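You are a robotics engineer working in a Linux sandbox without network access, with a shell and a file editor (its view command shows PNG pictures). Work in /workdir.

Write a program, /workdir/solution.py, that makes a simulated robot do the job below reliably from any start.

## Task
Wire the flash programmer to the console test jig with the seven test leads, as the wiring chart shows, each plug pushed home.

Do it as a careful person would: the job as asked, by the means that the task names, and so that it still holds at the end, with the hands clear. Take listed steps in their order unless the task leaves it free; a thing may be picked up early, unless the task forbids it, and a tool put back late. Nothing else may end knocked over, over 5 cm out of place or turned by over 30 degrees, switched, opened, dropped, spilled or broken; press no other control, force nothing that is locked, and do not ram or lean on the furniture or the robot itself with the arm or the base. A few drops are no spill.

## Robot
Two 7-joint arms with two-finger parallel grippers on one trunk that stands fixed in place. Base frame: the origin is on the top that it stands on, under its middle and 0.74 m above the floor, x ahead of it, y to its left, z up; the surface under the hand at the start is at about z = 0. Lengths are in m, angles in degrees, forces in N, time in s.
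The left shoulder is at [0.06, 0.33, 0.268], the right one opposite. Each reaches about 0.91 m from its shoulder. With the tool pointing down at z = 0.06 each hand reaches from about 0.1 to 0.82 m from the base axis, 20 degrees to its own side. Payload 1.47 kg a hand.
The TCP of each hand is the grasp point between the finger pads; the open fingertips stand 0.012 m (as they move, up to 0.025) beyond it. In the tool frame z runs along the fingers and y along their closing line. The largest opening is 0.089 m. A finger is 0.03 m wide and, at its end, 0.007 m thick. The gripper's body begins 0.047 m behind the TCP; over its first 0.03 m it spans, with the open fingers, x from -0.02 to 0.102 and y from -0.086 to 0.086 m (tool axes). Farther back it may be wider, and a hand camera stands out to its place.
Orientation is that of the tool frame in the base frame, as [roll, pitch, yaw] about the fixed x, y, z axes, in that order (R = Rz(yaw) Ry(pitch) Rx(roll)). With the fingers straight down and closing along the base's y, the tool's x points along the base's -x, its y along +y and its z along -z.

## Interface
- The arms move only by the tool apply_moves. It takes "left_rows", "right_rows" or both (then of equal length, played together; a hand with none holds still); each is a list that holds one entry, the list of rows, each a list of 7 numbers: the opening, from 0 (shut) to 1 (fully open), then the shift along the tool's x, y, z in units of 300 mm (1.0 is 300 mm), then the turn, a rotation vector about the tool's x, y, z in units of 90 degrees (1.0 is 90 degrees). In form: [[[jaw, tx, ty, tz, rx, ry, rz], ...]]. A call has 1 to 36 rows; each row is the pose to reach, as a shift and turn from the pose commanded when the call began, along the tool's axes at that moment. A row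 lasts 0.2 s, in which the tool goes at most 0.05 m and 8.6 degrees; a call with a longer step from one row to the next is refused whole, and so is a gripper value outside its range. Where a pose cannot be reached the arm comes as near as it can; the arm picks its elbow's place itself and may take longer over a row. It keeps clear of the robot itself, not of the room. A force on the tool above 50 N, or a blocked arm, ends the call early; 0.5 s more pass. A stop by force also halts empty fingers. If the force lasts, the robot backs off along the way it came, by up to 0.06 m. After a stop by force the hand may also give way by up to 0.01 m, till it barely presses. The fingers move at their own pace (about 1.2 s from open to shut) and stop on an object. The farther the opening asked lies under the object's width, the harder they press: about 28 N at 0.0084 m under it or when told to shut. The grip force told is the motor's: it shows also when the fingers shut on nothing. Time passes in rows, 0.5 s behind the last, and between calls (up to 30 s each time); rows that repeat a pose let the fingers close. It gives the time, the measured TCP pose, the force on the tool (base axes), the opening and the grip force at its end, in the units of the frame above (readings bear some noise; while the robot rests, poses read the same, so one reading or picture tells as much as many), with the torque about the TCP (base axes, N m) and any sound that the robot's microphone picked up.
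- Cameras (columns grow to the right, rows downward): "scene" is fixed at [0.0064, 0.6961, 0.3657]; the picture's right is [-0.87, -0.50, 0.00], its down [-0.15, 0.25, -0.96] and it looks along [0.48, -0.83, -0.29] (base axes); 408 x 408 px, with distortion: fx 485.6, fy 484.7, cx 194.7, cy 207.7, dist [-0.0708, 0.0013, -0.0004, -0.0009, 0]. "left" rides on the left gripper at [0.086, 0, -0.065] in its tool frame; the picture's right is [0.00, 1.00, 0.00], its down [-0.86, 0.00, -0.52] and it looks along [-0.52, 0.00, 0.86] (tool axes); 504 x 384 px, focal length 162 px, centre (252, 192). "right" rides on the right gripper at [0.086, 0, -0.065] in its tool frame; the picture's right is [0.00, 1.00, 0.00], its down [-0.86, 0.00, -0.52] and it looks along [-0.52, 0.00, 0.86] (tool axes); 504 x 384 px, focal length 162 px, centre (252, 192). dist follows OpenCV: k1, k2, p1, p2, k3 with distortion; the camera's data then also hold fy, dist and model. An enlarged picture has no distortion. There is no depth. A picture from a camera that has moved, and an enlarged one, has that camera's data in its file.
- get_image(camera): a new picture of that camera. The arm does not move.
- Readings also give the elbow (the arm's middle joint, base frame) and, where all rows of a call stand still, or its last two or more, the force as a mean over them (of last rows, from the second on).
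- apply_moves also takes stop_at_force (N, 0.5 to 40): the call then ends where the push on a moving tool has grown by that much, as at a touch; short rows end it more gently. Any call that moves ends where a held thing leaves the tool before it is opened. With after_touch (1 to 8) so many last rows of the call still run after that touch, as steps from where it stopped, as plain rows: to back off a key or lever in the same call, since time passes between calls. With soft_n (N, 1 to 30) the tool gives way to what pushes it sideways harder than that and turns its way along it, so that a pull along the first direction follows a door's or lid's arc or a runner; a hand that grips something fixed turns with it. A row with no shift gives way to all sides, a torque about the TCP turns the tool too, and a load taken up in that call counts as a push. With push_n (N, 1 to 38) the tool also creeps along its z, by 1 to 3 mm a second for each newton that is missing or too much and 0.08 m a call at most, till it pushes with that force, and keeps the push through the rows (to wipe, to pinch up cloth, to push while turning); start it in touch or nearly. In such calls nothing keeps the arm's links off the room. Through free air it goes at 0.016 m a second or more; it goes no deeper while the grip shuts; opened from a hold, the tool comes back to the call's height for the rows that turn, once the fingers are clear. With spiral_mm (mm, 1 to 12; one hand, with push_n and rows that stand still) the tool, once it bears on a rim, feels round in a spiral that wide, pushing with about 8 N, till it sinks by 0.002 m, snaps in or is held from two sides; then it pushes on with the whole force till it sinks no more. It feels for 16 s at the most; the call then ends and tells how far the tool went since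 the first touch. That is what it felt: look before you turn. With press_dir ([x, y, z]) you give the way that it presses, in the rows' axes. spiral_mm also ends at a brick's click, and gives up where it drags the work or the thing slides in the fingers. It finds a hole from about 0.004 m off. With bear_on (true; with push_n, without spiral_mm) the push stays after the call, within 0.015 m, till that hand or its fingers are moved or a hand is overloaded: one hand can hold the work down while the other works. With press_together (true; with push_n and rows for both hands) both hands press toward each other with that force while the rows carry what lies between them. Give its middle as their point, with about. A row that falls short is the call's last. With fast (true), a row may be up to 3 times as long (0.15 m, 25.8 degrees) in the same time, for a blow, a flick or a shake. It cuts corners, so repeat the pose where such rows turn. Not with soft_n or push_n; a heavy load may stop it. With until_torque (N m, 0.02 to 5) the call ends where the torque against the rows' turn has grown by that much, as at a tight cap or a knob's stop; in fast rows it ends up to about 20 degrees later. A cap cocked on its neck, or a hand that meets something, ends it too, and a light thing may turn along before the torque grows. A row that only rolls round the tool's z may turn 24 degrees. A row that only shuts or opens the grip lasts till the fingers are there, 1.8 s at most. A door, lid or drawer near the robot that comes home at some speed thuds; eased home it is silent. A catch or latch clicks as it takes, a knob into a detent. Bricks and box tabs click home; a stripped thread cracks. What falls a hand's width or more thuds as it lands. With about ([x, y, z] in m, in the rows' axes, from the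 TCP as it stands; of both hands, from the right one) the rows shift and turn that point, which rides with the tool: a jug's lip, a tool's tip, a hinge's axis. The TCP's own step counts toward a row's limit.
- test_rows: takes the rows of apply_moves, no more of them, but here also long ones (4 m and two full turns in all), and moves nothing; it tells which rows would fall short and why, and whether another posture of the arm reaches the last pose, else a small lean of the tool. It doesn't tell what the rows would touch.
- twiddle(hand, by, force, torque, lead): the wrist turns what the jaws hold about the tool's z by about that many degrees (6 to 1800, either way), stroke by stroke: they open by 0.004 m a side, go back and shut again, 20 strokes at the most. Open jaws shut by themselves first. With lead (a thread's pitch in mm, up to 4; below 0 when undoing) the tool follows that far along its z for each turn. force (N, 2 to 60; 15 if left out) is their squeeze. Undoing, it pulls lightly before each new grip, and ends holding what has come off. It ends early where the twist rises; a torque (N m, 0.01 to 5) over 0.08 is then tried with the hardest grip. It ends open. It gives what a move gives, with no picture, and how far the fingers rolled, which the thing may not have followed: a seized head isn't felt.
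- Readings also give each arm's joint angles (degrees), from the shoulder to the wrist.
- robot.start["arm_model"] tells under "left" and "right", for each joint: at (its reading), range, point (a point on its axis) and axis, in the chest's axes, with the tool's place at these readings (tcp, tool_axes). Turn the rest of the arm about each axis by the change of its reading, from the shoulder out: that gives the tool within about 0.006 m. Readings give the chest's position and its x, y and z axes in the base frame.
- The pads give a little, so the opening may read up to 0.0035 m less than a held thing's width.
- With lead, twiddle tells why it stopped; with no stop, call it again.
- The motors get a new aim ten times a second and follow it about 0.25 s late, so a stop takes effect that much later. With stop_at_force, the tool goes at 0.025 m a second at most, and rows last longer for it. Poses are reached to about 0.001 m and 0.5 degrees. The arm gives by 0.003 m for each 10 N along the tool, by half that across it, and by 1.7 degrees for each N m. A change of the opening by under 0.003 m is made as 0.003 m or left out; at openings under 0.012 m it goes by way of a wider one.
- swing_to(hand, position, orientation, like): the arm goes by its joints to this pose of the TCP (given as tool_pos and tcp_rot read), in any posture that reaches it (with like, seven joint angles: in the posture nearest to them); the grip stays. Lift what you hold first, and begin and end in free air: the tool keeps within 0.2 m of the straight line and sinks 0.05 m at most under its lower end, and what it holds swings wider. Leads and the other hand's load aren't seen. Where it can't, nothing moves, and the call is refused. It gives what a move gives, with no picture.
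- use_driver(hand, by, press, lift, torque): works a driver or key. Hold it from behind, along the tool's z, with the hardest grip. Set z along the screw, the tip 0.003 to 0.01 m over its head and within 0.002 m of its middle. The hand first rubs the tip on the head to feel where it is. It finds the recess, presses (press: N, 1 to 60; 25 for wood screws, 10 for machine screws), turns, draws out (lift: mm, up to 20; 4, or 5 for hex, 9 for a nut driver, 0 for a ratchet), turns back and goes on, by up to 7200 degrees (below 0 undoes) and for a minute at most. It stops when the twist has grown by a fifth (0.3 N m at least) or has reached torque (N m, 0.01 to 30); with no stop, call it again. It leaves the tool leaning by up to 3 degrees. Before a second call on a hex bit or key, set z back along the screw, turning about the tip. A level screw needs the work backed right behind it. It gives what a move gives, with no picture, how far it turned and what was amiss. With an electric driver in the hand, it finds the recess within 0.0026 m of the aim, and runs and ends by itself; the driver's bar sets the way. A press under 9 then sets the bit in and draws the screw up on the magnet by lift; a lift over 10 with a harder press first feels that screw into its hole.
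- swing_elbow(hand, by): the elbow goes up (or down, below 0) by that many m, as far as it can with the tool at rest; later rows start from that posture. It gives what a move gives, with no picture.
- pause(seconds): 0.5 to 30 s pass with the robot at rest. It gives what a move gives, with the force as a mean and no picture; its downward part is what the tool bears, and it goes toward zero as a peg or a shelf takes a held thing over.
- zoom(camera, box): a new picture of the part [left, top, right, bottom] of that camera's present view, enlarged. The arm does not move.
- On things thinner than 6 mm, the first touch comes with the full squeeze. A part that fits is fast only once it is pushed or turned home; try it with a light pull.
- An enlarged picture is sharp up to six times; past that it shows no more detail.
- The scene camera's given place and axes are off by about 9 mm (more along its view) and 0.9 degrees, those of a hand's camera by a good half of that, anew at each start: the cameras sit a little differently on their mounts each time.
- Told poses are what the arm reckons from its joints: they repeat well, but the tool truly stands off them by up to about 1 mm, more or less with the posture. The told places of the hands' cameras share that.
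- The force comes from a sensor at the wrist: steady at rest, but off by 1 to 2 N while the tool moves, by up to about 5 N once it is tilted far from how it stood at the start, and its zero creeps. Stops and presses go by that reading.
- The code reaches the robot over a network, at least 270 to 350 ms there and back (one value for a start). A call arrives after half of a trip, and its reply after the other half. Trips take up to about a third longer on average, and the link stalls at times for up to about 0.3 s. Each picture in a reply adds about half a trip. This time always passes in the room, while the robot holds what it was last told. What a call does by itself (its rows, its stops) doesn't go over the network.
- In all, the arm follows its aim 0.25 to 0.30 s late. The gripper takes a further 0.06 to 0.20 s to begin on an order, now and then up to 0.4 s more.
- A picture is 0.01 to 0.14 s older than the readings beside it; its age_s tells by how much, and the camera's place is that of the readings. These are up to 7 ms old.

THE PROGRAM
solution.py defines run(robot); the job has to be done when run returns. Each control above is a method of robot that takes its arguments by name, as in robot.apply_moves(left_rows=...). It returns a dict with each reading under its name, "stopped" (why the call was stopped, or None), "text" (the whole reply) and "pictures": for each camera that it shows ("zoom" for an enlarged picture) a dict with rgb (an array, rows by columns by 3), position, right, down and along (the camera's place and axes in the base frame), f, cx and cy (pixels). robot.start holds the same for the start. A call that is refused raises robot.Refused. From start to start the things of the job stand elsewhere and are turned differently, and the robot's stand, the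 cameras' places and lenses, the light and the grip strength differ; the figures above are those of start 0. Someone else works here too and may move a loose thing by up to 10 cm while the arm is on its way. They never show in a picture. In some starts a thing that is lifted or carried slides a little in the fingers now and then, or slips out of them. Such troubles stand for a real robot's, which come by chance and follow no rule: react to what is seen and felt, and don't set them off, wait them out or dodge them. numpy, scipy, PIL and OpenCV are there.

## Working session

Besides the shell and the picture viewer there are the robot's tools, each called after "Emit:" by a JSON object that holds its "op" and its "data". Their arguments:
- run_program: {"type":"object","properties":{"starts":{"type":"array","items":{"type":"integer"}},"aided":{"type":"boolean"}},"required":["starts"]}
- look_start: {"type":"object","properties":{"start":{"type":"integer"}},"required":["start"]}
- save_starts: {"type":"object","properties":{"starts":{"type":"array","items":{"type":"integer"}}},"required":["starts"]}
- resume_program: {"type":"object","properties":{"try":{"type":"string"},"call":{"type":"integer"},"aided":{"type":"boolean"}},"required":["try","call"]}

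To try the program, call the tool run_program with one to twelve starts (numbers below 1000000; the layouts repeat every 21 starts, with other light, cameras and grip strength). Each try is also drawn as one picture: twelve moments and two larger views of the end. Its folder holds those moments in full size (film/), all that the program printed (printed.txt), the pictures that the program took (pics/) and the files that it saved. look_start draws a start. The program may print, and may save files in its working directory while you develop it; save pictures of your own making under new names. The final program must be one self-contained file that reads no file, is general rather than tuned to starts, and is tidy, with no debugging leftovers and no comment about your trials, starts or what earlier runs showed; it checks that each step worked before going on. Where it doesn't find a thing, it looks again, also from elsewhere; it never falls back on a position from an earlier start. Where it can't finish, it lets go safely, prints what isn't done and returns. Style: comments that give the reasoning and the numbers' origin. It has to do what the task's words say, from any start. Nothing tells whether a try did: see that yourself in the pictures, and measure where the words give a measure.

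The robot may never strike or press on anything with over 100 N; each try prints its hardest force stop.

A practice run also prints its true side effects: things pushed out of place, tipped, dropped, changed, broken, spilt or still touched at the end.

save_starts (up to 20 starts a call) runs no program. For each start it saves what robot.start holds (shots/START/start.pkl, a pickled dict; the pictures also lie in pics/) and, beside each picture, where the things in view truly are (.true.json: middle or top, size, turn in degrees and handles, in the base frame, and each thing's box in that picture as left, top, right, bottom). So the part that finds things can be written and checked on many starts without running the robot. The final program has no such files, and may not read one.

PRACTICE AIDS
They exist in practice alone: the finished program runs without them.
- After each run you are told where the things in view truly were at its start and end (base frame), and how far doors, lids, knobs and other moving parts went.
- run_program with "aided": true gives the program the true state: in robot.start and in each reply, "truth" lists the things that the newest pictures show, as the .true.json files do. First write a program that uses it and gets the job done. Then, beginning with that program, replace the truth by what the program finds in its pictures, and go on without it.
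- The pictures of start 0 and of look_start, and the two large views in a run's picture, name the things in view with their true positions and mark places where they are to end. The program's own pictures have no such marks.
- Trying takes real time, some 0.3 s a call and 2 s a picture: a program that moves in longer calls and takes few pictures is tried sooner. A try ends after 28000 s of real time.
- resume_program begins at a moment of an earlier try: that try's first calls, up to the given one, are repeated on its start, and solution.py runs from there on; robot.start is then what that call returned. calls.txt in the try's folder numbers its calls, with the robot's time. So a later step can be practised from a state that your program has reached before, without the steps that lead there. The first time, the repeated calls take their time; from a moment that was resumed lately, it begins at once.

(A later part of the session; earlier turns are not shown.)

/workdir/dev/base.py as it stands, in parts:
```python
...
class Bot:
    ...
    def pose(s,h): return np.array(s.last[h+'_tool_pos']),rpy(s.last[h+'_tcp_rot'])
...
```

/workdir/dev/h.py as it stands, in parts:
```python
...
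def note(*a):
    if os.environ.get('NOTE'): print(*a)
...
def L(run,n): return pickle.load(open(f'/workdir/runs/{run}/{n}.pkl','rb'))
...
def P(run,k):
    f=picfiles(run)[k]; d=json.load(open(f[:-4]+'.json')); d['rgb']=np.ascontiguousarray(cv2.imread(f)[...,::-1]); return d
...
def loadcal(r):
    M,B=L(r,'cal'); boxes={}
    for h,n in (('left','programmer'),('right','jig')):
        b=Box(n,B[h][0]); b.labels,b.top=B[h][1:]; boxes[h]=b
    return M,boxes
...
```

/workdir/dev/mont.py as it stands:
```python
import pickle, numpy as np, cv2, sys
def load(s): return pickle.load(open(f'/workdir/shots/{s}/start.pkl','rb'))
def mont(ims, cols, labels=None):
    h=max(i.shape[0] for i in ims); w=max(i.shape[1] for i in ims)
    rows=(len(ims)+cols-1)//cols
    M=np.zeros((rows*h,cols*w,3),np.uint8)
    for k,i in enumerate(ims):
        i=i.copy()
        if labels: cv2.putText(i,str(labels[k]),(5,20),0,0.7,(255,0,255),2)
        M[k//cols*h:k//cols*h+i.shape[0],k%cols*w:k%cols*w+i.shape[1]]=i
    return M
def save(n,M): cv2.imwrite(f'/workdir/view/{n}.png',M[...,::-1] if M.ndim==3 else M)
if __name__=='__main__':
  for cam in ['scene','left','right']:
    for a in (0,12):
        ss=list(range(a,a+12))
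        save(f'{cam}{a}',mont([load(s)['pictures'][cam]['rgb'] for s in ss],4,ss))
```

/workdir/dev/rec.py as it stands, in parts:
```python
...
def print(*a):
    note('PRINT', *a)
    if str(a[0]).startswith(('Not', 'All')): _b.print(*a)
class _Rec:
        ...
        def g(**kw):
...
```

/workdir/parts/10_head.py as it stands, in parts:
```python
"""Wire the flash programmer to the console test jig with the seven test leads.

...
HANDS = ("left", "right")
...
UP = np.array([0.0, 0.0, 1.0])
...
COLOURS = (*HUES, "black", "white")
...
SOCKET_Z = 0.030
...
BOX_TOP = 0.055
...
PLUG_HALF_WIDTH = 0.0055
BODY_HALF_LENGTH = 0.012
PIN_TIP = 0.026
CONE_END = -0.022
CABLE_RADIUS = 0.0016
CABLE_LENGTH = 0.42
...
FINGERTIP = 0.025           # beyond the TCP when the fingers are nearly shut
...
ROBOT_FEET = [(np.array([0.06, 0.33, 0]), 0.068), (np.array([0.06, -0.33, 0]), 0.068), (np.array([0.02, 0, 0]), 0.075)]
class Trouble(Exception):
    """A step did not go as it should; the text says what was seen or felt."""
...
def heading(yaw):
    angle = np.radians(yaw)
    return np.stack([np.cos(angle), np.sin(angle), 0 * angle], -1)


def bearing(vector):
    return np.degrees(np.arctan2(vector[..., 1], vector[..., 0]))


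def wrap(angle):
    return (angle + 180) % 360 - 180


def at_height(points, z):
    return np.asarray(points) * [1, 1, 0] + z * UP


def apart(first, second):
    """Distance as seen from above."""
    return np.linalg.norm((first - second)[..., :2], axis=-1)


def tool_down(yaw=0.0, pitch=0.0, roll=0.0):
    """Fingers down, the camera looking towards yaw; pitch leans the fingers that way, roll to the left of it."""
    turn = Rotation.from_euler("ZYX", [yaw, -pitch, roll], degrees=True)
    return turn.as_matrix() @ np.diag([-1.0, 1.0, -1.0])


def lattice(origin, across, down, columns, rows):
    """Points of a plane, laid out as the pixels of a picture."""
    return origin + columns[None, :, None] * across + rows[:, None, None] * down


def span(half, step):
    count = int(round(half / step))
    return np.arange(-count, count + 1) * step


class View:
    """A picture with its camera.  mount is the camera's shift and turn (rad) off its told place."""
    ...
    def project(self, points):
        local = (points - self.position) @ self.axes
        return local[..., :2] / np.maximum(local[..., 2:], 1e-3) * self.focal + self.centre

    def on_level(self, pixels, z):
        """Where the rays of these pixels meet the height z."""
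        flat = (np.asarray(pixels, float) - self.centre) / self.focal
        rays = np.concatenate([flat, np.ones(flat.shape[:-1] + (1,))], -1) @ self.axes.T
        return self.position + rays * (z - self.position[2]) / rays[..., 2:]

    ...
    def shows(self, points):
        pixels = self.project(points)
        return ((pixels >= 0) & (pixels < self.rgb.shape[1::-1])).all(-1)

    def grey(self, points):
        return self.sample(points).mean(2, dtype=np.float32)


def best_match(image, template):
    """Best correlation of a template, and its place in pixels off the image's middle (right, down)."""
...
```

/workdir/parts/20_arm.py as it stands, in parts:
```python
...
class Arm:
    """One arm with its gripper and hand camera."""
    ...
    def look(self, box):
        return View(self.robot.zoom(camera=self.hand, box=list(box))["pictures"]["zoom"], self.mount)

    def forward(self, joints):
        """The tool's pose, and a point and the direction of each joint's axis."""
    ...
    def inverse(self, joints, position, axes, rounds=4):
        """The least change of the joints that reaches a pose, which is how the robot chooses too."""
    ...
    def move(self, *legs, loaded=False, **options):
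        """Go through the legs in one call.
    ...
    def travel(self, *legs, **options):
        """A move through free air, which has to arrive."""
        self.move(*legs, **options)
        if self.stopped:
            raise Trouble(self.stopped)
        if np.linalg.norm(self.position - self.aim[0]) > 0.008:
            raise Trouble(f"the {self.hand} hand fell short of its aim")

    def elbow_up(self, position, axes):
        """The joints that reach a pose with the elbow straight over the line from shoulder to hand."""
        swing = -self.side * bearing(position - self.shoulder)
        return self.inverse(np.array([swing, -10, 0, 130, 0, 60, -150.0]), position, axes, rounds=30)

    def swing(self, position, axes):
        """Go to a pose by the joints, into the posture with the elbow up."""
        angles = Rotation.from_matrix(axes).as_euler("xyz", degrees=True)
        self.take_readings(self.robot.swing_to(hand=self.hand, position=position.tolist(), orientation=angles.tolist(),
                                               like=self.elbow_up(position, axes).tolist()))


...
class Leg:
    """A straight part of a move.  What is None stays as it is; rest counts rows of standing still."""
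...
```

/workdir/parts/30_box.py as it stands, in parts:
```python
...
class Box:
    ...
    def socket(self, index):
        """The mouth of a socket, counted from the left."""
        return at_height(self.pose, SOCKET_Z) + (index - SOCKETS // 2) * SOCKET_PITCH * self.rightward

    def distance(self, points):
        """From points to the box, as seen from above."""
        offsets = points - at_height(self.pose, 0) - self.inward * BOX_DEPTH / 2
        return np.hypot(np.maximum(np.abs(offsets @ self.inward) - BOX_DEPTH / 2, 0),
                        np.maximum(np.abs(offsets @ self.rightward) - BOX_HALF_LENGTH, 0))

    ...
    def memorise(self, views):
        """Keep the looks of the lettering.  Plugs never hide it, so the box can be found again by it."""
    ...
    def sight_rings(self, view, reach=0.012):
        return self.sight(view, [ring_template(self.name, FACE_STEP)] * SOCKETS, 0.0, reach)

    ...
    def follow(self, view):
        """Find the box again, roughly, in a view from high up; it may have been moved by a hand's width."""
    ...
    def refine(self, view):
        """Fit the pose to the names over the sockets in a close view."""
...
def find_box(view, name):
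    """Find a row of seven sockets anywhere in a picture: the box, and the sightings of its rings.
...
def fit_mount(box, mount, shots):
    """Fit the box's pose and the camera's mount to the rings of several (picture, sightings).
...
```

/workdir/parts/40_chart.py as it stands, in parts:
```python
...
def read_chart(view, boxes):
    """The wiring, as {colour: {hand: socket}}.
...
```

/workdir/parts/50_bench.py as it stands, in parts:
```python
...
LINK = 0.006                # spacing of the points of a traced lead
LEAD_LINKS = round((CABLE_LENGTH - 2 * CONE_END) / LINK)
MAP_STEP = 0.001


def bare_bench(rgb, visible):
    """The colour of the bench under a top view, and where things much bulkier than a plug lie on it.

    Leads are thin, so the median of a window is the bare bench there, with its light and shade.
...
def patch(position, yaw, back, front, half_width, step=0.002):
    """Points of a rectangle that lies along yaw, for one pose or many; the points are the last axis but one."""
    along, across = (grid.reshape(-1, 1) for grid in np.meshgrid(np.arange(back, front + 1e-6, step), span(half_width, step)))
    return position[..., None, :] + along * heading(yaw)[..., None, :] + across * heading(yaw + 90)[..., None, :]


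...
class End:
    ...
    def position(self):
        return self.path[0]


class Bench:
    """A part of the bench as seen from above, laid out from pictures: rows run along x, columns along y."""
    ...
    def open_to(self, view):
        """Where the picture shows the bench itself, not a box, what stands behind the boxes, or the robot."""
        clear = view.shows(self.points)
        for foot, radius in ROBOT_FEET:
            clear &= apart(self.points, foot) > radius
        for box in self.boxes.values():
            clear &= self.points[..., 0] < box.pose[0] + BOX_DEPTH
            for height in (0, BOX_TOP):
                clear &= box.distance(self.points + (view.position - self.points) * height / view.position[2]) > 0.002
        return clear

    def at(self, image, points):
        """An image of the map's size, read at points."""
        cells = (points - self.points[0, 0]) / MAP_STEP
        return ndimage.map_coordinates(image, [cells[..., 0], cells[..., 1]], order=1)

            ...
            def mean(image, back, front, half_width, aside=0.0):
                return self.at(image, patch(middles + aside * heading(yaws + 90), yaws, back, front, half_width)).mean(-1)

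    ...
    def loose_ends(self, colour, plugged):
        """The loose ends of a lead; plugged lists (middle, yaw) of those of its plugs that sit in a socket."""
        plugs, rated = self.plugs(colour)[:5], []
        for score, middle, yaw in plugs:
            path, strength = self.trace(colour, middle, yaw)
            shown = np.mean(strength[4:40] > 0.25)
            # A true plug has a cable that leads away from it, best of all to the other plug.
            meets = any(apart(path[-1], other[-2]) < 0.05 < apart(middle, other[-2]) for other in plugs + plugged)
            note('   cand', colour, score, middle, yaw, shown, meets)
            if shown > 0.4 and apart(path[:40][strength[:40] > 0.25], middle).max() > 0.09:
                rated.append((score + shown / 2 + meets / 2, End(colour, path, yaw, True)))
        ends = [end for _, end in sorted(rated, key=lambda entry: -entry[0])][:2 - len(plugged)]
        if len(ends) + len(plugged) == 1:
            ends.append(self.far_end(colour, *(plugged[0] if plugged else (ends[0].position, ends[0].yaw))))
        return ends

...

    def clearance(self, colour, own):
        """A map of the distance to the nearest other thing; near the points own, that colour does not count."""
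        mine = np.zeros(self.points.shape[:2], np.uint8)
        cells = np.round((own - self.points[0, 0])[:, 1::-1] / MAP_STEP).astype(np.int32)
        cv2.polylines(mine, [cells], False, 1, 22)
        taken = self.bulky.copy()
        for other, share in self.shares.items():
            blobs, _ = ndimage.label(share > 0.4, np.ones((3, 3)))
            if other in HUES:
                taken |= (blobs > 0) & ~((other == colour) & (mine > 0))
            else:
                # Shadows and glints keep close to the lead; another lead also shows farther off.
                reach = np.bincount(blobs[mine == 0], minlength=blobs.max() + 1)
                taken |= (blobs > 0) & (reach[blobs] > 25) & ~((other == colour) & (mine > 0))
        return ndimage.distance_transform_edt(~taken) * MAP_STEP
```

View /workdir/view/a.png

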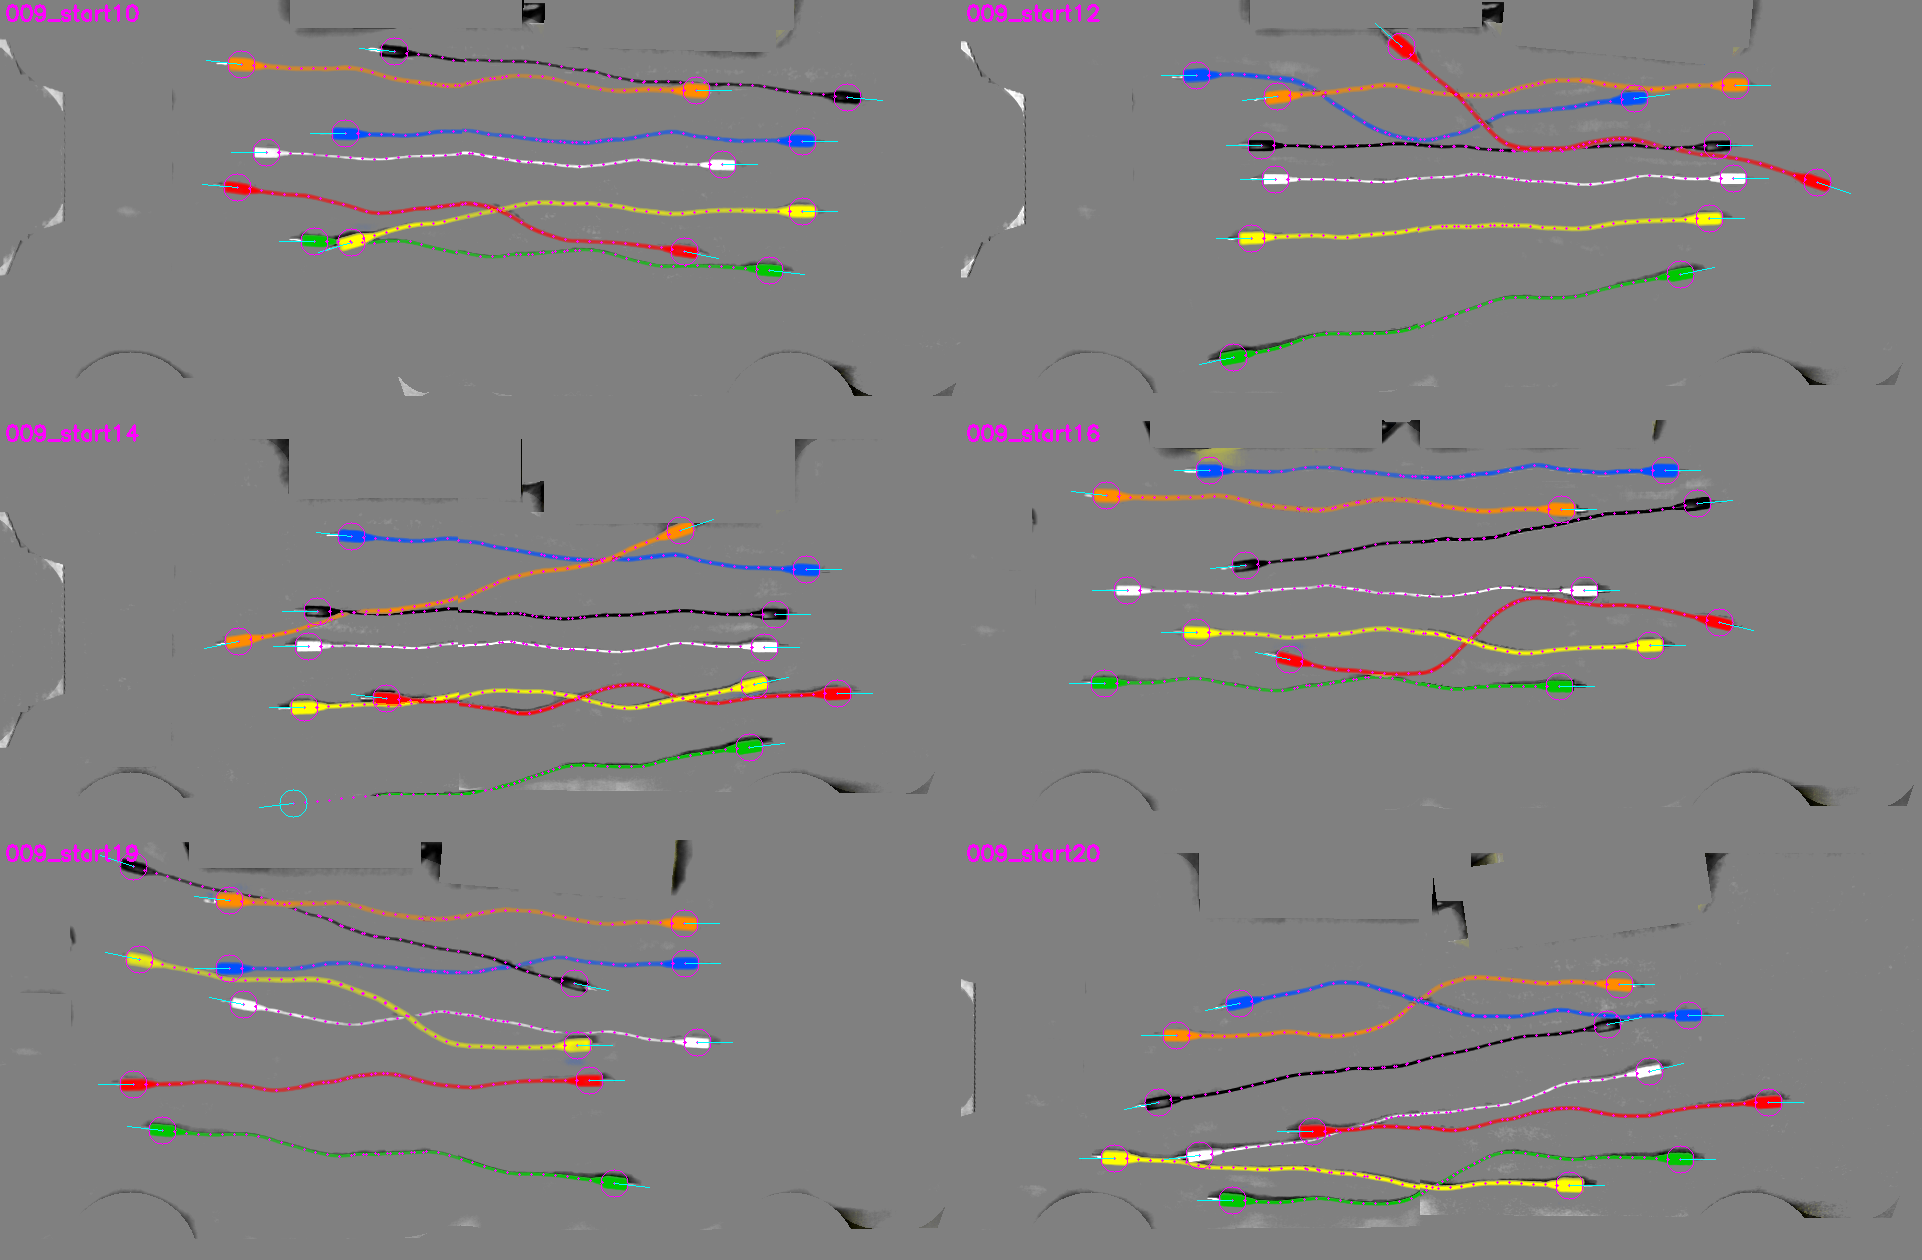

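```bash
cd /workdir && python - <<'E'
s=open('parts/10_head.py').read()
s=s.replace('''        return ((pixels >= 0) & (pixels < self.rgb.shape[1::-1])).all(-1)
''','''        return ((pixels >= 0) & (pixels < self.rgb.shape[1::-1])).all(-1)

    def behind_fingers(self, points):
        """The nearly shut fingers fill a wedge that begins a little under the picture's middle."""
        right, down = np.moveaxis((self.project(points) - self.centre) / self.focal, -1, 0)
        return (down > 0.08) & (np.abs(right) < 0.15 + 0.5 * down)
''')
open('parts/10_head.py','w').write(s)

s=open('parts/20_arm.py').read()
s=s.replace('''    def elbow_up(self''','''    def unwrapped(self, yaw, position):
        """A yaw within the one turn that the wrist has: it begins along the arm and goes round by the outside."""
        first = bearing(position - self.shoulder) - self.side * 25
        return first + self.side * (self.side * (yaw - first) % 360)

    def way_to(self, position, yaw, step=0.045):
        """Legs to a pose with the fingers down, turning the way round that the wrist can."""
        start = at_height(self.position, max(self.position[2], position[2]))
        halfway = (self.unwrapped(bearing(-self.axes[:, 0]), self.position) + self.unwrapped(yaw, position)) / 2
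        return (Leg(start, step=step), Leg((start + position) / 2, tool_down(halfway), step=step),
                Leg(position, tool_down(yaw), step=step, rest=1))

    def reach(self, points):
        """How far points lie inside the part of the bench where this hand works with its fingers down.

        The elbow cannot fold enough for the bench within 0.23 m of the arm's foot.
        """
        radius = apart(points, self.shoulder)
        return np.minimum.reduce([radius - 0.23, 0.6 - radius, self.side * points[..., 1] + 0.06, points[..., 0] - 0.11])

    def elbow_up(self''')
open('parts/20_arm.py','w').write(s)

s=open('parts/50_bench.py').read()
s=s.replace("clear = view.shows(self.points)\n","clear = view.shows(self.points) & ~view.behind_fingers(self.points)\n")
s=s.replace('''            for height in (0, BOX_TOP):
''','''            clear &= box.distance(self.points - 0.02 * box.inward) > 0.018      # the deep shade at its ends
            for height in (0, BOX_TOP):
''')
s=s.replace("self.plugs(colour)[:5]","self.plugs(colour)[:7]")
s=s.replace('''    def clearance(self''','''    def fit_plug(self, colour, middle, yaw):
        """Refine a plug's middle and yaw by laying its outline, as this camera sees it, over its colour."""
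        view, share, fine = self.views[0], self.shares[colour], 4
        window = lattice(view.on_level(view.project(middle), PLUG_HALF_WIDTH), heading(90), heading(0),
                         span(0.036, MAP_STEP / fine), span(0.036, MAP_STEP / fine))
        gain = self.at(share, window) - 0.4

        def loss(change):
            mask = np.zeros(gain.shape, np.uint8)
            axes = Rotation.from_euler("z", yaw + 3 * change[2], degrees=True)
            for part in PLUG_PARTS:
                seen = view.on_level(view.project(middle + at_height(change, 0) / 1000 + axes.apply(part)), PLUG_HALF_WIDTH)
                corners = np.round((seen - window[0, 0])[:, 1::-1] / MAP_STEP * fine * 16).astype(np.int32)
                cv2.fillConvexPoly(mask, cv2.convexHull(corners), 255, cv2.LINE_AA, 4)
            return -np.sum(mask * gain)

        simplex = np.vstack([np.zeros(3), 2 * np.eye(3)])
        change = minimize(loss, np.zeros(3), method="Nelder-Mead", options={"initial_simplex": simplex, "maxfev": 150}).x
        return middle + at_height(change, 0) / 1000, yaw + 3 * change[2]

    def fit_cable(self, colour, point, yaw):
        """The nearest straight stretch of cable as long as a finger is wide: strength, middle and yaw."""
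        yaws = yaw + span(30, 3)[:, None]
        middles = point + span(0.012, 0.0005)[:, None] * heading(yaw + 90)
        scores = self.at(ndimage.gaussian_filter(self.shares[colour], 1), patch(middles, yaws, -0.015, 0.015, 0)).mean(-1)
        turn, shift = np.unravel_index(scores.argmax(), scores.shape)
        return scores.max(), middles[shift], yaws[turn, 0]

    def clearance(self''')
s=s.replace('''MAP_STEP = 0.001
''','''MAP_STEP = 0.001
# Corners of a plug's body and of the cone behind it; the body's edges are rounded off a little.
PLUG_PARTS = [np.array([[x, y * half, z * half] for x, half in ends for y in (-1, 1) for z in (-1, 1)])
              for ends in ([(BODY_HALF_LENGTH, 0.0052), (-BODY_HALF_LENGTH, 0.0052)],
                           [(-BODY_HALF_LENGTH, 0.004), (CONE_END, 0.0024)])]
''')
open('parts/50_bench.py','w').write(s)
E
cat > parts/60_job.py <<'E'

# ---------------------------------------------------------------- the job

BOX_NAMES = {"left": "programmer", "right": "jig"}

# Parts of a hand camera's picture that are enlarged: left, top, right, bottom.
WIDE_VIEW = (84, 50, 420, 306)
FACE_VIEW = (126, 96, 378, 288)
CHART_VIEW = (126, 70, 378, 262)
SURVEY_VIEW = (94, 0, 410, 240)
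HOVER_VIEW = (168, 100, 336, 228)
SOCKET_VIEW = (126, 140, 378, 332)
HELD_VIEW = (199, 196, 305, 276)

# Heights of the TCP.  At the first two the fingertips clear the boxes, at the third the loose plugs.
HOVER_Z = 0.095
CARRY_Z = 0.087
DRAG_Z = 0.041

# A plug is held behind its middle, so that its body sticks out 4 mm from the 30 mm wide fingers.
GRIP_BACK = 0.0075
# How far the plug's axis lies beyond the TCP.  The deep grip leaves the fingertips 1.5 mm over the
# bench; the shallow one 4 mm, so that they pass over cables.
DEEP_GRIP = 0.0211
SHALLOW_GRIP = 0.0236
PLUG_OPENING = 0.019        # leaves the fingers room between two plugs in their sockets
CABLE_OPENING = 0.014

# The fingers' and knuckles' outline at PLUG_OPENING, in tool axes.
HAND_OUTLINE = np.array([[x, side * y, z] for x in (-0.016, 0, 0.016) for side in (-1, 1)
                         for y, z in ((0.005, 0.025), (0.0225, 0.0175), (0.026, -0.010), (0.031, -0.019), (0.0365, -0.027))])


@dataclass
class Grasp:
    """How to take a plug; flat says that it lies on the bare bench, so that its place in the hand is known."""
    middle: np.ndarray
    yaw: float
    roll: float
    depth: float
    flat: bool

    @property
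    def axes(self):
        return tool_down(self.yaw, 0, self.roll)

    @property
    def tcp(self):
        return self.middle - GRIP_BACK * heading(self.yaw) - self.depth * self.axes[:, 2]


def trail(chain, targets):
    """Where a chain lies after its last point is dragged straight to each target: each link follows the next."""
    lengths = apart(chain[1:], chain[:-1])
    chains = np.repeat(chain[None], len(targets), axis=0)
    for part in np.linspace(0, 1, 21)[1:]:
        chains[:, -1] = chain[-1] + part * (targets - chain[-1])
        for index in reversed(range(len(lengths))):
            link = chains[:, index] - chains[:, index + 1]
            chains[:, index] = chains[:, index + 1] + lengths[index] * heading(bearing(link))
    return chains


class Job:
    def __init__(self, robot):
        self.robot, self.sounds = robot, []
        self.arms = {hand: Arm(robot, hand, self.sounds) for hand in HANDS}
        self.boxes, self.wiring, self.bench = {}, {}, None
        self.home = set()           # (colour, hand) of the plugs that are in
        self.failures = []          # where grips have gone wrong

    # ---- getting to know the scene

    def park(self, arm):
        """Rise clear of everything, to where the hand's camera overlooks its half of the bench."""
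        if arm.position[2] < 0.135:
            arm.move(Leg(at_height(arm.position, 0.14), step=0.025))
        arm.swing(np.array([0.36, arm.side * 0.24, 0.29]), tool_down(0, -17))

    def calibrate(self, arm, first_look):
        """Find this hand's box, and look at its rings from several sides to correct the camera's mount."""
        arm.travel(Leg(first_look, tool_down(0, 20), 0.0, rest=1))
        view = arm.look(WIDE_VIEW)
        box, sightings = find_box(view, BOX_NAMES[arm.hand])
        shots = [(view.picture, sightings)]
        box.pose, mount, scatter = fit_mount(box, arm.mount, shots)
        for yaw, pitch, back, z in ((0, 22, 0.03, 0.105), (0, 0, 0, 0.10), (45, 10, 0, 0.11), (-12, 12, 0.04, 0.14)):
            yaw *= arm.side
            arm.travel(Leg(at_height(box.pose, z) - back * heading(yaw), tool_down(yaw, pitch), rest=1))
            picture = arm.look(FACE_VIEW).picture
            shots.append((picture, box.sight_rings(View(picture, mount))))
            if len(shots[-1][1]) < 4:
                raise Trouble(f"the {box.name}'s sockets are not where they seemed to be")
            box.pose, mount, scatter = fit_mount(box, mount, shots)
        note('CAL', arm.hand, box.pose, mount, scatter)
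        if scatter > 1.2:       # a good fit leaves under 0.6 pixels
            raise Trouble(f"the views of the {box.name} do not agree")
        box.memorise([View(picture, mount) for picture, _ in shots])
        self.boxes[arm.hand], arm.mount = box, mount

    def look_at_chart(self, arm, offset):
        """The chart leans behind the gap between the boxes."""
        arm.travel(Leg(at_height(self.boxes["left"].pose, 0) + offset, tool_down(0, 28), rest=1))
        self.wiring = read_chart(arm.look(CHART_VIEW), self.boxes)

    def prepare(self):
        def from_several_places(step, arm, places):
            for place in places:
                try:
                    return step(arm, np.array(place))
                except Trouble as trouble:
                    print(f"Looking again: {trouble}")
                    last = trouble
            raise last

        for arm in self.arms.values():
            self.park(arm)
        for hand in ("right", "left"):
            arm = self.arms[hand]
            from_several_places(self.calibrate, arm, [(x, arm.side * y, 0.16) for x, y in (
                (0.36, 0.135), (0.33, 0.09), (0.40, 0.2), (0.28, 0.13), (0.43, 0.05), (0.36, 0.27))])
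            if hand == "left":
                from_several_places(self.look_at_chart, arm, [(0.05, -0.10, 0.28), (0.02, -0.13, 0.29), (0.02, -0.06, 0.30),
                                                              (-0.03, -0.18, 0.30), (0.09, -0.02, 0.31)])
            self.park(arm)

    def seat(self, colour, hand):
        """The middle and yaw of a plug that is home."""
        box = self.boxes[hand]
        return box.socket(self.wiring[colour][hand]) - BODY_HALF_LENGTH * box.inward, box.yaw

    def survey(self):
        """Look over the bench from both parked hands."""
        views = [self.arms[hand].look(SURVEY_VIEW) for hand in HANDS]
        for hand, view in zip(HANDS, views):
            self.boxes[hand].follow(view)
        self.bench = Bench(views, self.boxes, np.array([0.26, -0.02, 0]), 0.26, 0.48)
        dump(self)

    # ---- planning

    def room(self, points):
        """Whether sets of points (the last axis but one) keep off the boxes, their plugs and the robot's feet."""
        free = np.ones(points.shape[:-1], bool)
        for box in self.boxes.values():
            free &= (box.distance(points) > 0.002) | (points[..., 2] > BOX_TOP + 0.003)
        for middle, yaw in (self.seat(*plug) for plug in self.home):
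            for back in (0, 0.015, 0.03):
                free &= (apart(points, middle - back * heading(yaw)) > 0.012) | (points[..., 2] > SOCKET_Z + 0.01)
        for foot, radius in ROBOT_FEET:
            free &= apart(points, foot) > radius + 0.01
        return free.all(-1)

    def failed_at(self, point):
        return sum(apart(point, place) < 0.012 for place in self.failures)

    def plug_grasp(self, arm, bench, colour, middle, yaw):
        """The way to take a plug where it lies, or None."""
        clearance = bench.clearance(colour, np.array([middle + PIN_TIP * heading(yaw), middle - 0.045 * heading(yaw)]))

        def gap(back, front, half_width):
            return bench.at(clearance, patch(middle, yaw, back, front, half_width, 0.001)).min()

        thick = ndimage.minimum_filter(clearance == 0, 7).astype(np.float32)
        crowded = bench.at(thick, patch(middle, yaw, -0.026, 0.012, 0.022)).max() > 0
        covered = gap(-0.02, 0.008, 0.001) == 0
        depth = DEEP_GRIP if gap(-0.024, 0.009, 0.017) > 0 else SHALLOW_GRIP
        flat = gap(-0.016, 0.012, 0.007) > 0
        if not (covered or crowded):
            for roll in (0, 10, -10):       # leaning the hand away gets it nearer to a box
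                grasp = Grasp(middle, yaw, roll, SHALLOW_GRIP if roll else depth, flat)
                if arm.reach(grasp.tcp) > 0 and self.room(grasp.tcp + HAND_OUTLINE @ grasp.axes.T):
                    return grasp
        note('   no grasp', colour, middle, 'covered', covered, 'crowded', crowded, 'reach', arm.reach(middle))
        return None

    def places(self, arm, colour, cable):
        """A grid of places to which a hand may bring a lead that has this much cable up to its other end."""
        points = self.bench.points[::10, ::10].reshape(-1, 3)
        good = (arm.reach(points) > 0.005) & (np.abs(points[:, 1]) < 0.4)
        for hand, box in self.boxes.items():
            good &= (box.distance(points) > 0.075) & (points[:, 0] < box.pose[0])
            if (colour, hand) in self.home:
                good &= apart(points, self.seat(colour, hand)[0]) < cable - 0.03
        return points[good]

    def rate_places(self, arm, clearance, middles, yaws):
        """How well plugs would lie at these poses for a hand to take them; 1 is the best."""
        rating = np.minimum(self.bench.at(clearance, patch(middles, yaws, -0.024, 0.016, 0, 0.008)).min(-1) / 0.02, 1)
        rating -= 30 * np.maximum(0.025 - arm.reach(middles), 0)
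        for box in self.boxes.values():
            rating -= 30 * np.maximum(0.07 - box.distance(middles), 0)
        return rating

    def plan_draw(self, end, taker):
        """Where to pinch a cable and drag it, for its plug to come to lie well for the hand taker.

        Returns (arm, point, yaw, target), or None.
        """
        bench, plans = self.bench, []
        clearance = bench.clearance(end.colour, end.path)
        for index in range(9, LEAD_LINKS - 20, 3):
            point, yaw = end.path[index], bearing(end.path[index - 2] - end.path[index + 2])
            arm = max(self.arms.values(), key=lambda arm: min(arm.reach(point), 0.01) + 0.001 * (arm is taker))
            gap = bench.at(clearance, patch(point, yaw, -0.017, 0.017, 0)).min()
            shown = bench.at(bench.shares[end.colour], end.path[index - 2:index + 3]).min()
            hand = at_height(point, FINGERTIP) + HAND_OUTLINE @ tool_down(yaw).T
            targets = self.places(arm, end.colour, (LEAD_LINKS - index) * LINK)
            # A cable can be pulled, but hardly pushed.
            targets = targets[(apart(targets, point) > 0.04) & (np.abs(wrap(bearing(point - targets) - yaw)) < 95)
                              & (arm.reach((targets + point) / 2) > 0)]
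            if arm.reach(point) < 0 or gap < 0.005 or shown < 0.2 or not self.room(hand) or not len(targets):
                continue
            chains = trail(end.path[np.r_[0, 6:index + 1:3]], targets)
            ratings = (self.rate_places(taker, clearance, chains[:, 0], bearing(chains[:, 0] - chains[:, 1]))
                       + 2 * min(gap / 0.016, 1) - 2 * apart(targets, point) - 2 * index * LINK - self.failed_at(point))
            plans.append((ratings.max(), (arm, point, yaw, targets[ratings.argmax()])))
            note('   plan', index, gap, ratings.max(), targets[ratings.argmax()], chains[ratings.argmax(), 0])
        return max(plans, key=lambda plan: plan[0])[1] if plans else None

    def loose_leads(self):
        """For each unfinished lead its (end, hand) pairs.  Leads near the boxes come first, before others hang over them."""
        leads = []
        for colour in COLOURS:
            hands = [hand for hand in HANDS if (colour, hand) not in self.home]
            if hands:
                ends = self.bench.loose_ends(colour, [self.seat(colour, hand) for hand in HANDS if hand not in hands])
                leads.append(list(zip(sorted(ends, key=lambda end: -end.position[1]), hands)))
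        return sorted((sorted(lead, key=lambda pair: -pair[0].position[0]) for lead in leads if lead),
                      key=lambda lead: -lead[0][0].position[0])

    def choose(self):
        """The next step, as (method, arguments), or None."""
        for lead in self.loose_leads():
            for end, hand in lead:
                if end.seen and self.failed_at(end.position) < 2:
                    grasp = self.plug_grasp(self.arms[hand], self.bench, end.colour, end.position, end.yaw)
                    if grasp:
                        return self.connect, (self.arms[hand], end.position, end.yaw, end.colour)
            for end, hand in lead:
                plan = self.plan_draw(end, self.arms[hand])
                if plan:
                    return self.draw, (*plan, end.colour)
        return None

    # ---- handling

    def hover(self, arm, point, yaw, opening):
        """A close look at a point of the bench, with the hand ready to come down on it."""
        legs = arm.way_to(at_height(point + 0.008 * heading(yaw), HOVER_Z), yaw)
        legs[1].opening = opening
        arm.travel(*legs[1:])
        return Bench([arm.look(HOVER_VIEW)], self.boxes, point, 0.08, 0.08)

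    def lower(self, arm, position, axes=None):
        """Come straight down, slowly enough to stop at whatever is in the way."""
        arm.move(Leg(at_height(position, arm.position[2] - 0.005), axes), Leg(position, step=0.005, rest=1), stop_at_force=8)
        if np.linalg.norm(arm.position - position) > 0.0035:
            raise Trouble(f"the {arm.hand} hand met something on its way down")

    def grip(self, arm, least, most):
        arm.move(Leg(opening=0.0, rest=2), loaded=True)
        if not least < arm.width < most:
            raise Trouble(f"the {arm.hand} fingers shut to {arm.width * 1000:.1f} mm")

    def let_go(self, arm):
        """Take the load off, open and rise."""
        arm.move(Leg(arm.position, arm.axes, rest=1), Leg(opening=PLUG_OPENING, rest=1),
                 Leg(arm.position + 0.02 * UP, step=0.01), Leg(at_height(arm.position, max(arm.position[2], 0.14))),
                 loaded=True)

    def draw(self, arm, point, yaw, target, colour):
        """Pinch a cable and drag it, so that its plug comes out into the open."""
        # The fingers grip as well either way round; the wrist has the most play with the camera inboard.
        flip = 180 * (abs(wrap(yaw - arm.side * 110)) > 90)
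        close = self.hover(arm, point, yaw + flip, CABLE_OPENING)
        strength, point, yaw = close.fit_cable(colour, point, yaw + flip)
        note('cable', strength, point, yaw)
        if strength < 0.3:
            raise Trouble(f"the {colour} cable is no longer there")
        point = close.views[0].on_level(close.views[0].project(point), CABLE_RADIUS)
        self.lower(arm, at_height(point, FINGERTIP), tool_down(yaw))
        self.grip(arm, 0.001, 0.005)
        last_yaw = arm.side * np.clip(arm.side * (arm.unwrapped(yaw, point) + wrap(bearing(point - target) + flip - yaw)), 0, 240)
        arm.travel(*arm.way_to(at_height(target, DRAG_Z), last_yaw, step=0.015), Leg(at_height(target, DRAG_Z - 0.006)))
        self.let_go(arm)

    def pick(self, arm, middle, yaw, colour):
        close = self.hover(arm, middle, yaw, PLUG_OPENING)
        plugs = [plug for plug in close.plugs(colour) if apart(plug[1], middle) < 0.02]
        note('hover', plugs)
        if not plugs:
            raise Trouble(f"the {colour} plug is no longer there")
        # The survey, which has traced the cable, is the surer about which end is the pin.
        turn = (plugs[0][2] - yaw + 90) % 180 - 90
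        grasp = self.plug_grasp(arm, close, colour, *close.fit_plug(colour, plugs[0][1], yaw + turn))
        note('grasp', grasp)
        if grasp is None:
            self.failures.append(middle)
            raise Trouble(f"from close by, the {colour} plug does not lie free")
        self.lower(arm, grasp.tcp, grasp.axes)
        self.grip(arm, 0.0095, 0.0122)
        return grasp

    def put_down(self, arm, colour, depth):
        """Lay the held plug on a bare spot near by."""
        clearance = self.bench.clearance(colour, np.array([arm.position, arm.position + 0.04 * arm.axes[:, 0]]))
        places = self.places(arm, colour, CABLE_LENGTH)
        yaws = arm.side * np.arange(30.0, 151, 15)[:, None]
        turns = np.abs(wrap(yaws - bearing(-arm.axes[:, 0])))
        ratings = self.rate_places(arm, clearance, places, yaws) - 3 * apart(places, arm.position) - turns / 600
        turn, place = np.unravel_index(ratings.argmax(), ratings.shape)
        spot = Grasp(places[place], yaws[turn, 0], 0, depth, True)
        note('put down', spot, ratings.max())
        arm.travel(*arm.way_to(at_height(spot.tcp, CARRY_Z), spot.yaw, step=0.02), Leg(spot.tcp + 0.02 * UP, step=0.02))
        arm.move(Leg(spot.tcp + 0.001 * UP, step=0.005), stop_at_force=5)
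        self.let_go(arm)

    def connect(self, arm, middle, yaw, colour):
        """Take a plug and push it home.  One that lies askew on other leads is first laid down flat."""
        grasp = self.pick(arm, middle, yaw, colour)
        arm.look(HELD_VIEW)
        if grasp.flat and self.insert(arm, self.wiring[colour][arm.hand], grasp.depth):
            self.home.add((colour, arm.hand))
            self.let_go(arm)
        else:
            self.put_down(arm, colour, grasp.depth)

    def insert(self, arm, index, depth):
        """Bring the held plug to its socket and push it in; False if it is still in the hand and out."""
        box = self.boxes[arm.hand]

        def tcp(pin_in, rise=0.0):
            return box.socket(index) + (pin_in - PIN_TIP - GRIP_BACK) * box.inward + (depth + rise) * UP

        arm.travel(*arm.way_to(at_height(tcp(-0.012), CARRY_Z), box.yaw, step=0.02))
        box.refine(arm.look(SOCKET_VIEW))
        self.lower(arm, tcp(-0.007, 0.001), tool_down(box.yaw))
        arm.look(HELD_VIEW)
        for rise in (0.001, 0.0035, -0.0015, 0.006):
            arm.move(Leg(tcp(-0.004, rise), step=0.005), Leg(tcp(0.0085, rise), step=0.002, rest=2), stop_at_force=9)
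            pin_in = (arm.position - tcp(0)) @ box.inward
            note('entry', rise, pin_in, (arm.position - tcp(0)) @ box.rightward, (arm.position - tcp(0))[2], arm.force)
            if pin_in > 0.004:
                break
            arm.look(HELD_VIEW)
            arm.move(Leg(tcp(-0.005, rise), step=0.005), loaded=True)
        else:
            return False
        line = arm.position - pin_in * box.inward
        for beyond, down in ((0.0175, 0.003), (0.020, 0.0045), (0.0225, 0.006)):
            arm.move(Leg(line + beyond * box.inward - down * UP, step=0.002, rest=2), loaded=True)
            note('push', beyond, (arm.position - tcp(0)) @ box.inward, arm.force, arm.heard)
            if "snap" in arm.heard:
                arm.look(HELD_VIEW)
                return True
        arm.look(HELD_VIEW)
        arm.move(Leg(arm.position, step=0.005), Leg(line - 0.012 * box.inward, step=0.004), loaded=True)
        return False

    def inspect(self, arm):
        box = self.boxes[arm.hand]
        arm.travel(Leg(at_height(box.pose, 0.12) + 0.01 * box.inward, tool_down(0), rest=1))
        arm.look(FACE_VIEW)
        self.park(arm)

    def work(self):
        self.prepare()
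        for _ in range(45):
            if len(self.home) == 2 * len(COLOURS):
                break
            self.survey()
            step = self.choose()
            if step is None:
                break
            method, arguments = step
            arm, place = arguments[:2]
            note('STEP', method.__name__, arm.hand, arguments[1:])
            try:
                method(*arguments)
            except (Trouble, self.robot.Refused) as trouble:
                print(f"Trying again: {trouble}")
                self.failures.append(place)
                self.let_go(arm)
            self.park(arm)
        for arm in self.arms.values():
            self.inspect(arm)
        self.survey()


def run(robot):
    job = Job(robot)
    try:
        job.work()
    except (Trouble, robot.Refused) as trouble:
        print(f"Stopped: {trouble}")
    missing = [f"{colour} in the {BOX_NAMES[hand]}" for colour in COLOURS for hand in HANDS if (colour, hand) not in job.home]
    print(f"Not done: {', '.join(missing)}" if missing else "All fourteen plugs are home.")
E
cat >> dev/rec.py <<'E'
_dumps = []
def dump(job):
    import pickle
    if not _dumps:
        pickle.dump(({h: a.mount for h, a in job.arms.items()}, {h: (b.pose, b.labels, b.top) for h, b in job.boxes.items()}), open('cal.pkl', 'wb'))
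    _dumps.append(dict(pic=job.robot.pics - 2, poses={h: b.pose.copy() for h, b in job.boxes.items()}, home=set(job.home), failures=list(job.failures), wiring=job.wiring))
    pickle.dump(_dumps, open('surveys.pkl', 'wb'))
    note('SURVEY', len(_dumps) - 1, 'home', len(job.home))
E
cat >> dev/h.py <<'E'
def dump(job): pass
WIRING={'black': {'left': 0, 'right': 2}, 'red': {'left': 1, 'right': 0}, 'orange': {'left': 2, 'right': 4}, 'yellow': {'left': 3, 'right': 1}, 'green': {'left': 4, 'right': 6}, 'blue': {'left': 5, 'right': 3}, 'white': {'left': 6, 'right': 5}}
class Fake:
    start=pickle.load(open('/workdir/shots/0/start.pkl','rb'))
    class Refused(Exception): pass
def mkjob(r,k=None,pic=11):
    j=Job(Fake); M,j.boxes=loadcal(r); j.wiring=WIRING
    for h in HANDS: j.arms[h].mount=M[h]
    if k is not None:
        d=L(r,'surveys')[k]; pic=d['pic']; j.home=d['home']; j.failures=d['failures']
        for h in HANDS: j.boxes[h].pose=d['poses'][h]
    j.bench=Bench([View(P(r,pic),M['left']),View(P(r,pic+1),M['right'])],j.boxes,np.array([0.26,-0.02,0]),0.26,0.48)
    return j
E
cat > dev/e4.py <<'E'
from dev.h import *
for r in ('009_start3','009_start9','009_start14'):
    j=mkjob(r)
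    for lead in j.loose_leads():
        for e,h in lead:
            t=time.time(); g=j.plug_grasp(j.arms[h],j.bench,e.colour,e.position,e.yaw)
            if g: print(r,e.colour,h,e.position[:2],g.roll,g.depth,g.flat,'%.1f'%(time.time()-t))
            else:
                p=j.plan_draw(e,j.arms[h]); print(r,e.colour,h,e.position[:2],'DRAW',p and (p[0].hand,*p[1:]),'%.1f'%(time.time()-t))
# elbow simulation
j=Job(Fake)
for h in HANDS:
    a=j.arms[h]; s=a.side
    for pts in ([(.38,.39,90),(.40,.30,0)],[(.2,.12,100),(.33,.29,0)],[(.15,.05,170),(.36,.0,-8)],[(.3,.33,80),(.4,-.03,0)],[(.25,.1,240),(.38,.31,-8)],[(.3,.3,30),(.38,.31,8)]):
        a.position,a.axes=np.array([.36,s*.24,.29]),tool_down(0,-17); a.joints=a.elbow_up(a.position,a.axes); out=[]
        for x,y,yaw in pts:
            worst=0
            for leg in list(a.way_to(np.array([x,s*y,.09]),s*yaw))+[Leg(np.array([x,s*y,.027]))]:
                ax=a.axes if leg.axes is None else leg.axes; rv=Rotation.from_matrix(ax@a.axes.T).as_rotvec()
                for p in np.linspace(0,1,15):
                    a.joints=a.inverse(a.joints,a.position+p*(leg.position-a.position),Rotation.from_rotvec(p*rv).as_matrix()@a.axes); worst=max(worst,abs(a.forward(a.joints)[2][3,1]))
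                a.position,a.axes=leg.position,ax
            out.append((round(worst,3),round(abs(a.forward(a.joints)[2][3,1]),3),a.joints.round()[[3,6]],np.linalg.norm(a.forward(a.joints)[0]-a.position).round(3)))
        print(h,pts,*[' '.join(map(str,o))+' |' for o in out])
E
python dev/e4.py
```

```text
009_start3 orange left [0.364 0.194] 0 0.0211 True 0.1
009_start3 orange right [ 0.344 -0.262] DRAW ('left', array([0.359 , 0.0586, 0.0055]), np.float64(-105.00000000000003), array([0.3   , 0.34  , 0.0055])) 0.3
009_start3 yellow right [ 0.338 -0.371] 0 0.0211 True 0.1
009_start3 yellow left [0.2138 0.066 ] 0 0.0211 True 0.1
009_start3 blue left [0.324 0.167] 0 0.0211 True 0.1
009_start3 blue right [ 0.312 -0.29 ] 0 0.0236 False 0.1
009_start3 black right [ 0.2968 -0.1561] 0 0.0236 True 0.1
009_start3 black left [0.2256 0.295 ] DRAW ('left', array([0.2419, 0.1702, 0.0055]), np.float64(99.00000000000001), array([0.24  , 0.02  , 0.0055])) 0.2
009_start3 white left [0.274 0.265] DRAW ('left', array([0.2715, 0.2111, 0.0055]), np.float64(85.49897121121631), array([0.32  , 0.17  , 0.0055])) 0.2
009_start3 white right [ 0.2352 -0.1831] 0 0.0211 True 0.1
009_start3 red left [0.181 0.138] 0 0.0211 True 0.1
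009_start3 red right [ 0.1588 -0.318 ] DRAW ('right', array([ 0.1774, -0.1047,  0.0055]), np.float64(-91.49897121121649), array([0.32  , 0.05  , 0.0055])) 0.3
009_start3 green right [ 0.177 -0.189] DRAW ('right', array([ 0.1428, -0.1059,  0.0055]), np.float64(-62.99999999999997), array([0.14  , 0.    , 0.0055])) 0.2
009_start3 green left [0.0282 0.2467] DRAW ('right', array([ 0.1286, -0.0604,  0.0055]), np.float64(99.0), array([ 0.29  , -0.25  ,  0.0055])) 0.2
009_start9 blue left [0.4338 0.266 ] DRAW ('left', array([0.4084, 0.0716, 0.0055]), np.float64(82.49897121121656), array([ 0.12  , -0.02  ,  0.0055])) 0.2
009_start9 blue right [ 0.414 -0.182] DRAW ('left', array([0.4075, 0.0615, 0.0055]), np.float64(-93.00000000000011), array([0.13  , 0.1   , 0.0055])) 0.2
009_start9 orange left [0.4214 0.191 ] DRAW None 0.2
009_start9 orange right [ 0.416 -0.262] 0 0.0211 True 0.1
009_start9 white left [0.3924 0.342 ] 0 0.0211 True 0.1
009_start9 white right [ 0.2978 -0.0886] 0 0.0211 True 0.1
009_start9 black right [ 0.337 -0.196] 0 0.0211 True 0.1
009_start9 black left [0.335 0.26 ] 0 0.0211 True 0.1
009_start9 yellow left [0.266 0.219] 0 0.0211 True 0.1
009_start9 yellow right [ 0.263 -0.236] -10 0.0236 True 0.1
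009_start9 red left [0.2318 0.351 ] DRAW ('left', array([0.2172, 0.1552, 0.0055]), np.float64(92.99999999999989), array([ 0.29  , -0.05  ,  0.0055])) 0.3
009_start9 red right [ 0.1934 -0.104 ] 0 0.0236 True 0.1
009_start9 green right [ 0.214 -0.242] DRAW ('left', array([0.1796, 0.0591, 0.0055]), np.float64(-92.99999999999989), array([0.22  , 0.14  , 0.0055])) 0.2
009_start9 green left [0.1688 0.212 ] DRAW ('left', array([0.1831, 0.1234, 0.0055]), np.float64(92.9999999999999), array([0.21  , 0.02  , 0.0055])) 0.3
009_start14 orange right [ 0.37 -0.22] DRAW ('right', array([ 0.3152, -0.0312,  0.0055]), np.float64(-66.0000000000002), array([0.17  , 0.05  , 0.0055])) 0.2
009_start14 orange left [0.259 0.222] 0 0.0211 True 0.1
009_start14 blue left [0.3642 0.109 ] 0 0.0211 True 0.1
009_start14 blue right [ 0.331 -0.346] 0 0.0211 True 0.1
009_start14 black left [0.289 0.143] 0 0.0236 False 0.1
009_start14 black right [ 0.286 -0.315] -10 0.0236 True 0.1
009_start14 white left [0.254 0.152] 0 0.0236 True 0.1
009_start14 white right [ 0.253 -0.304] DRAW ('right', array([ 0.2536, -0.1966,  0.0055]), np.float64(-77.99999999999996), array([ 0.27  , -0.06  ,  0.0055])) 0.3
009_start14 yellow right [ 0.2156 -0.294 ] DRAW ('right', array([ 0.209 , -0.0643,  0.0055]), np.float64(-91.50102878878346), array([0.12  , 0.05  , 0.0055])) 0.2
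009_start14 yellow left [0.193 0.156] DRAW ('right', array([ 0.2095, -0.0578,  0.0055]), np.float64(87.00000000000001), array([ 0.3   , -0.23  ,  0.0055])) 0.2
009_start14 red right [ 0.207 -0.377] DRAW ('right', array([ 0.2127, -0.147 ,  0.0055]), np.float64(-74.99999999999999), array([0.32  , 0.05  , 0.0055])) 0.2
009_start14 red left [0.2022 0.074 ] 0 0.0236 False 0.1
009_start14 green right [ 0.1532 -0.289 ] DRAW ('right', array([ 0.1345, -0.111 ,  0.0055]), np.float64(-84.00000000000001), array([0.25  , 0.05  , 0.0055])) 0.2
009_start14 green left [0.0966 0.1665] DRAW ('right', array([ 0.1209, -0.0651,  0.0055]), np.float64(109.49897121121653), array([ 0.3   , -0.19  ,  0.0055])) 0.2
left [(0.38, 0.39, 90), (0.4, 0.3, 0)] 0.349 0.339 [ 159. -101.] 0.0 | 0.339 0.324 [ 156. -175.] 0.001 |
left [(0.2, 0.12, 100), (0.33, 0.29, 0)] 0.355 0.302 [171. -51.] 0.0 | 0.344 0.329 [ 169. -172.] 0.0 |
left [(0.15, 0.05, 170), (0.36, 0.0, -8)] 0.35 0.263 [159.  15.] 0.0 | 0.326 0.313 [ 131. -111.] 0.0 |
left [(0.3, 0.33, 80), (0.4, -0.03, 0)] 0.352 0.32 [ 175. -104.] 0.0 | 0.328 0.242 [ 122. -122.] 0.0 |
left [(0.25, 0.1, 240), (0.38, 0.31, -8)] 0.345 0.205 [159.  66.] 0.0 | 0.38 0.356 [ 159. -175.] 0.0 |
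left [(0.3, 0.3, 30), (0.38, 0.31, 8)] 0.36 0.334 [ 175. -143.] 0.0 | 0.345 0.328 [ 160. -168.] 0.0 |
right [(0.38, 0.39, 90), (0.4, 0.3, 0)] 0.349 0.339 [ 159. -101.] 0.0 | 0.339 0.324 [ 156. -175.] 0.001 |
right [(0.2, 0.12, 100), (0.33, 0.29, 0)] 0.355 0.302 [170. -51.] 0.0 | 0.344 0.329 [ 169. -172.] 0.0 |
right [(0.15, 0.05, 170), (0.36, 0.0, -8)] 0.35 0.263 [159.  15.] 0.0 | 0.326 0.313 [ 131. -111.] 0.0 |
right [(0.3, 0.33, 80), (0.4, -0.03, 0)] 0.352 0.32 [ 175. -104.] 0.0 | 0.328 0.242 [ 122. -122.] 0.0 |
right [(0.25, 0.1, 240), (0.38, 0.31, -8)] 0.346 0.205 [159.  66.] 0.0 | 0.38 0.356 [ 159. -175.] 0.0 |
right [(0.3, 0.3, 30), (0.38, 0.31, 8)] 0.36 0.334 [ 175. -143.] 0.0 | 0.345 0.328 [ 160. -168.] 0.0 |
```

```bash
cd /workdir && cat > build.sh <<'E'
#!/bin/sh
cd /workdir && cat parts/*.py dev/rec.py > solution.py && python -m py_compile solution.py && echo built
E
chmod +x build.sh; ./build.sh
```

```text
built
```

```bash
cd /workdir && sed -i 's/for _ in range(45):/for _ in range(4):/' solution.py && grep -n "range(4):" solution.py
```

```text
1137:        for _ in range(4):
```

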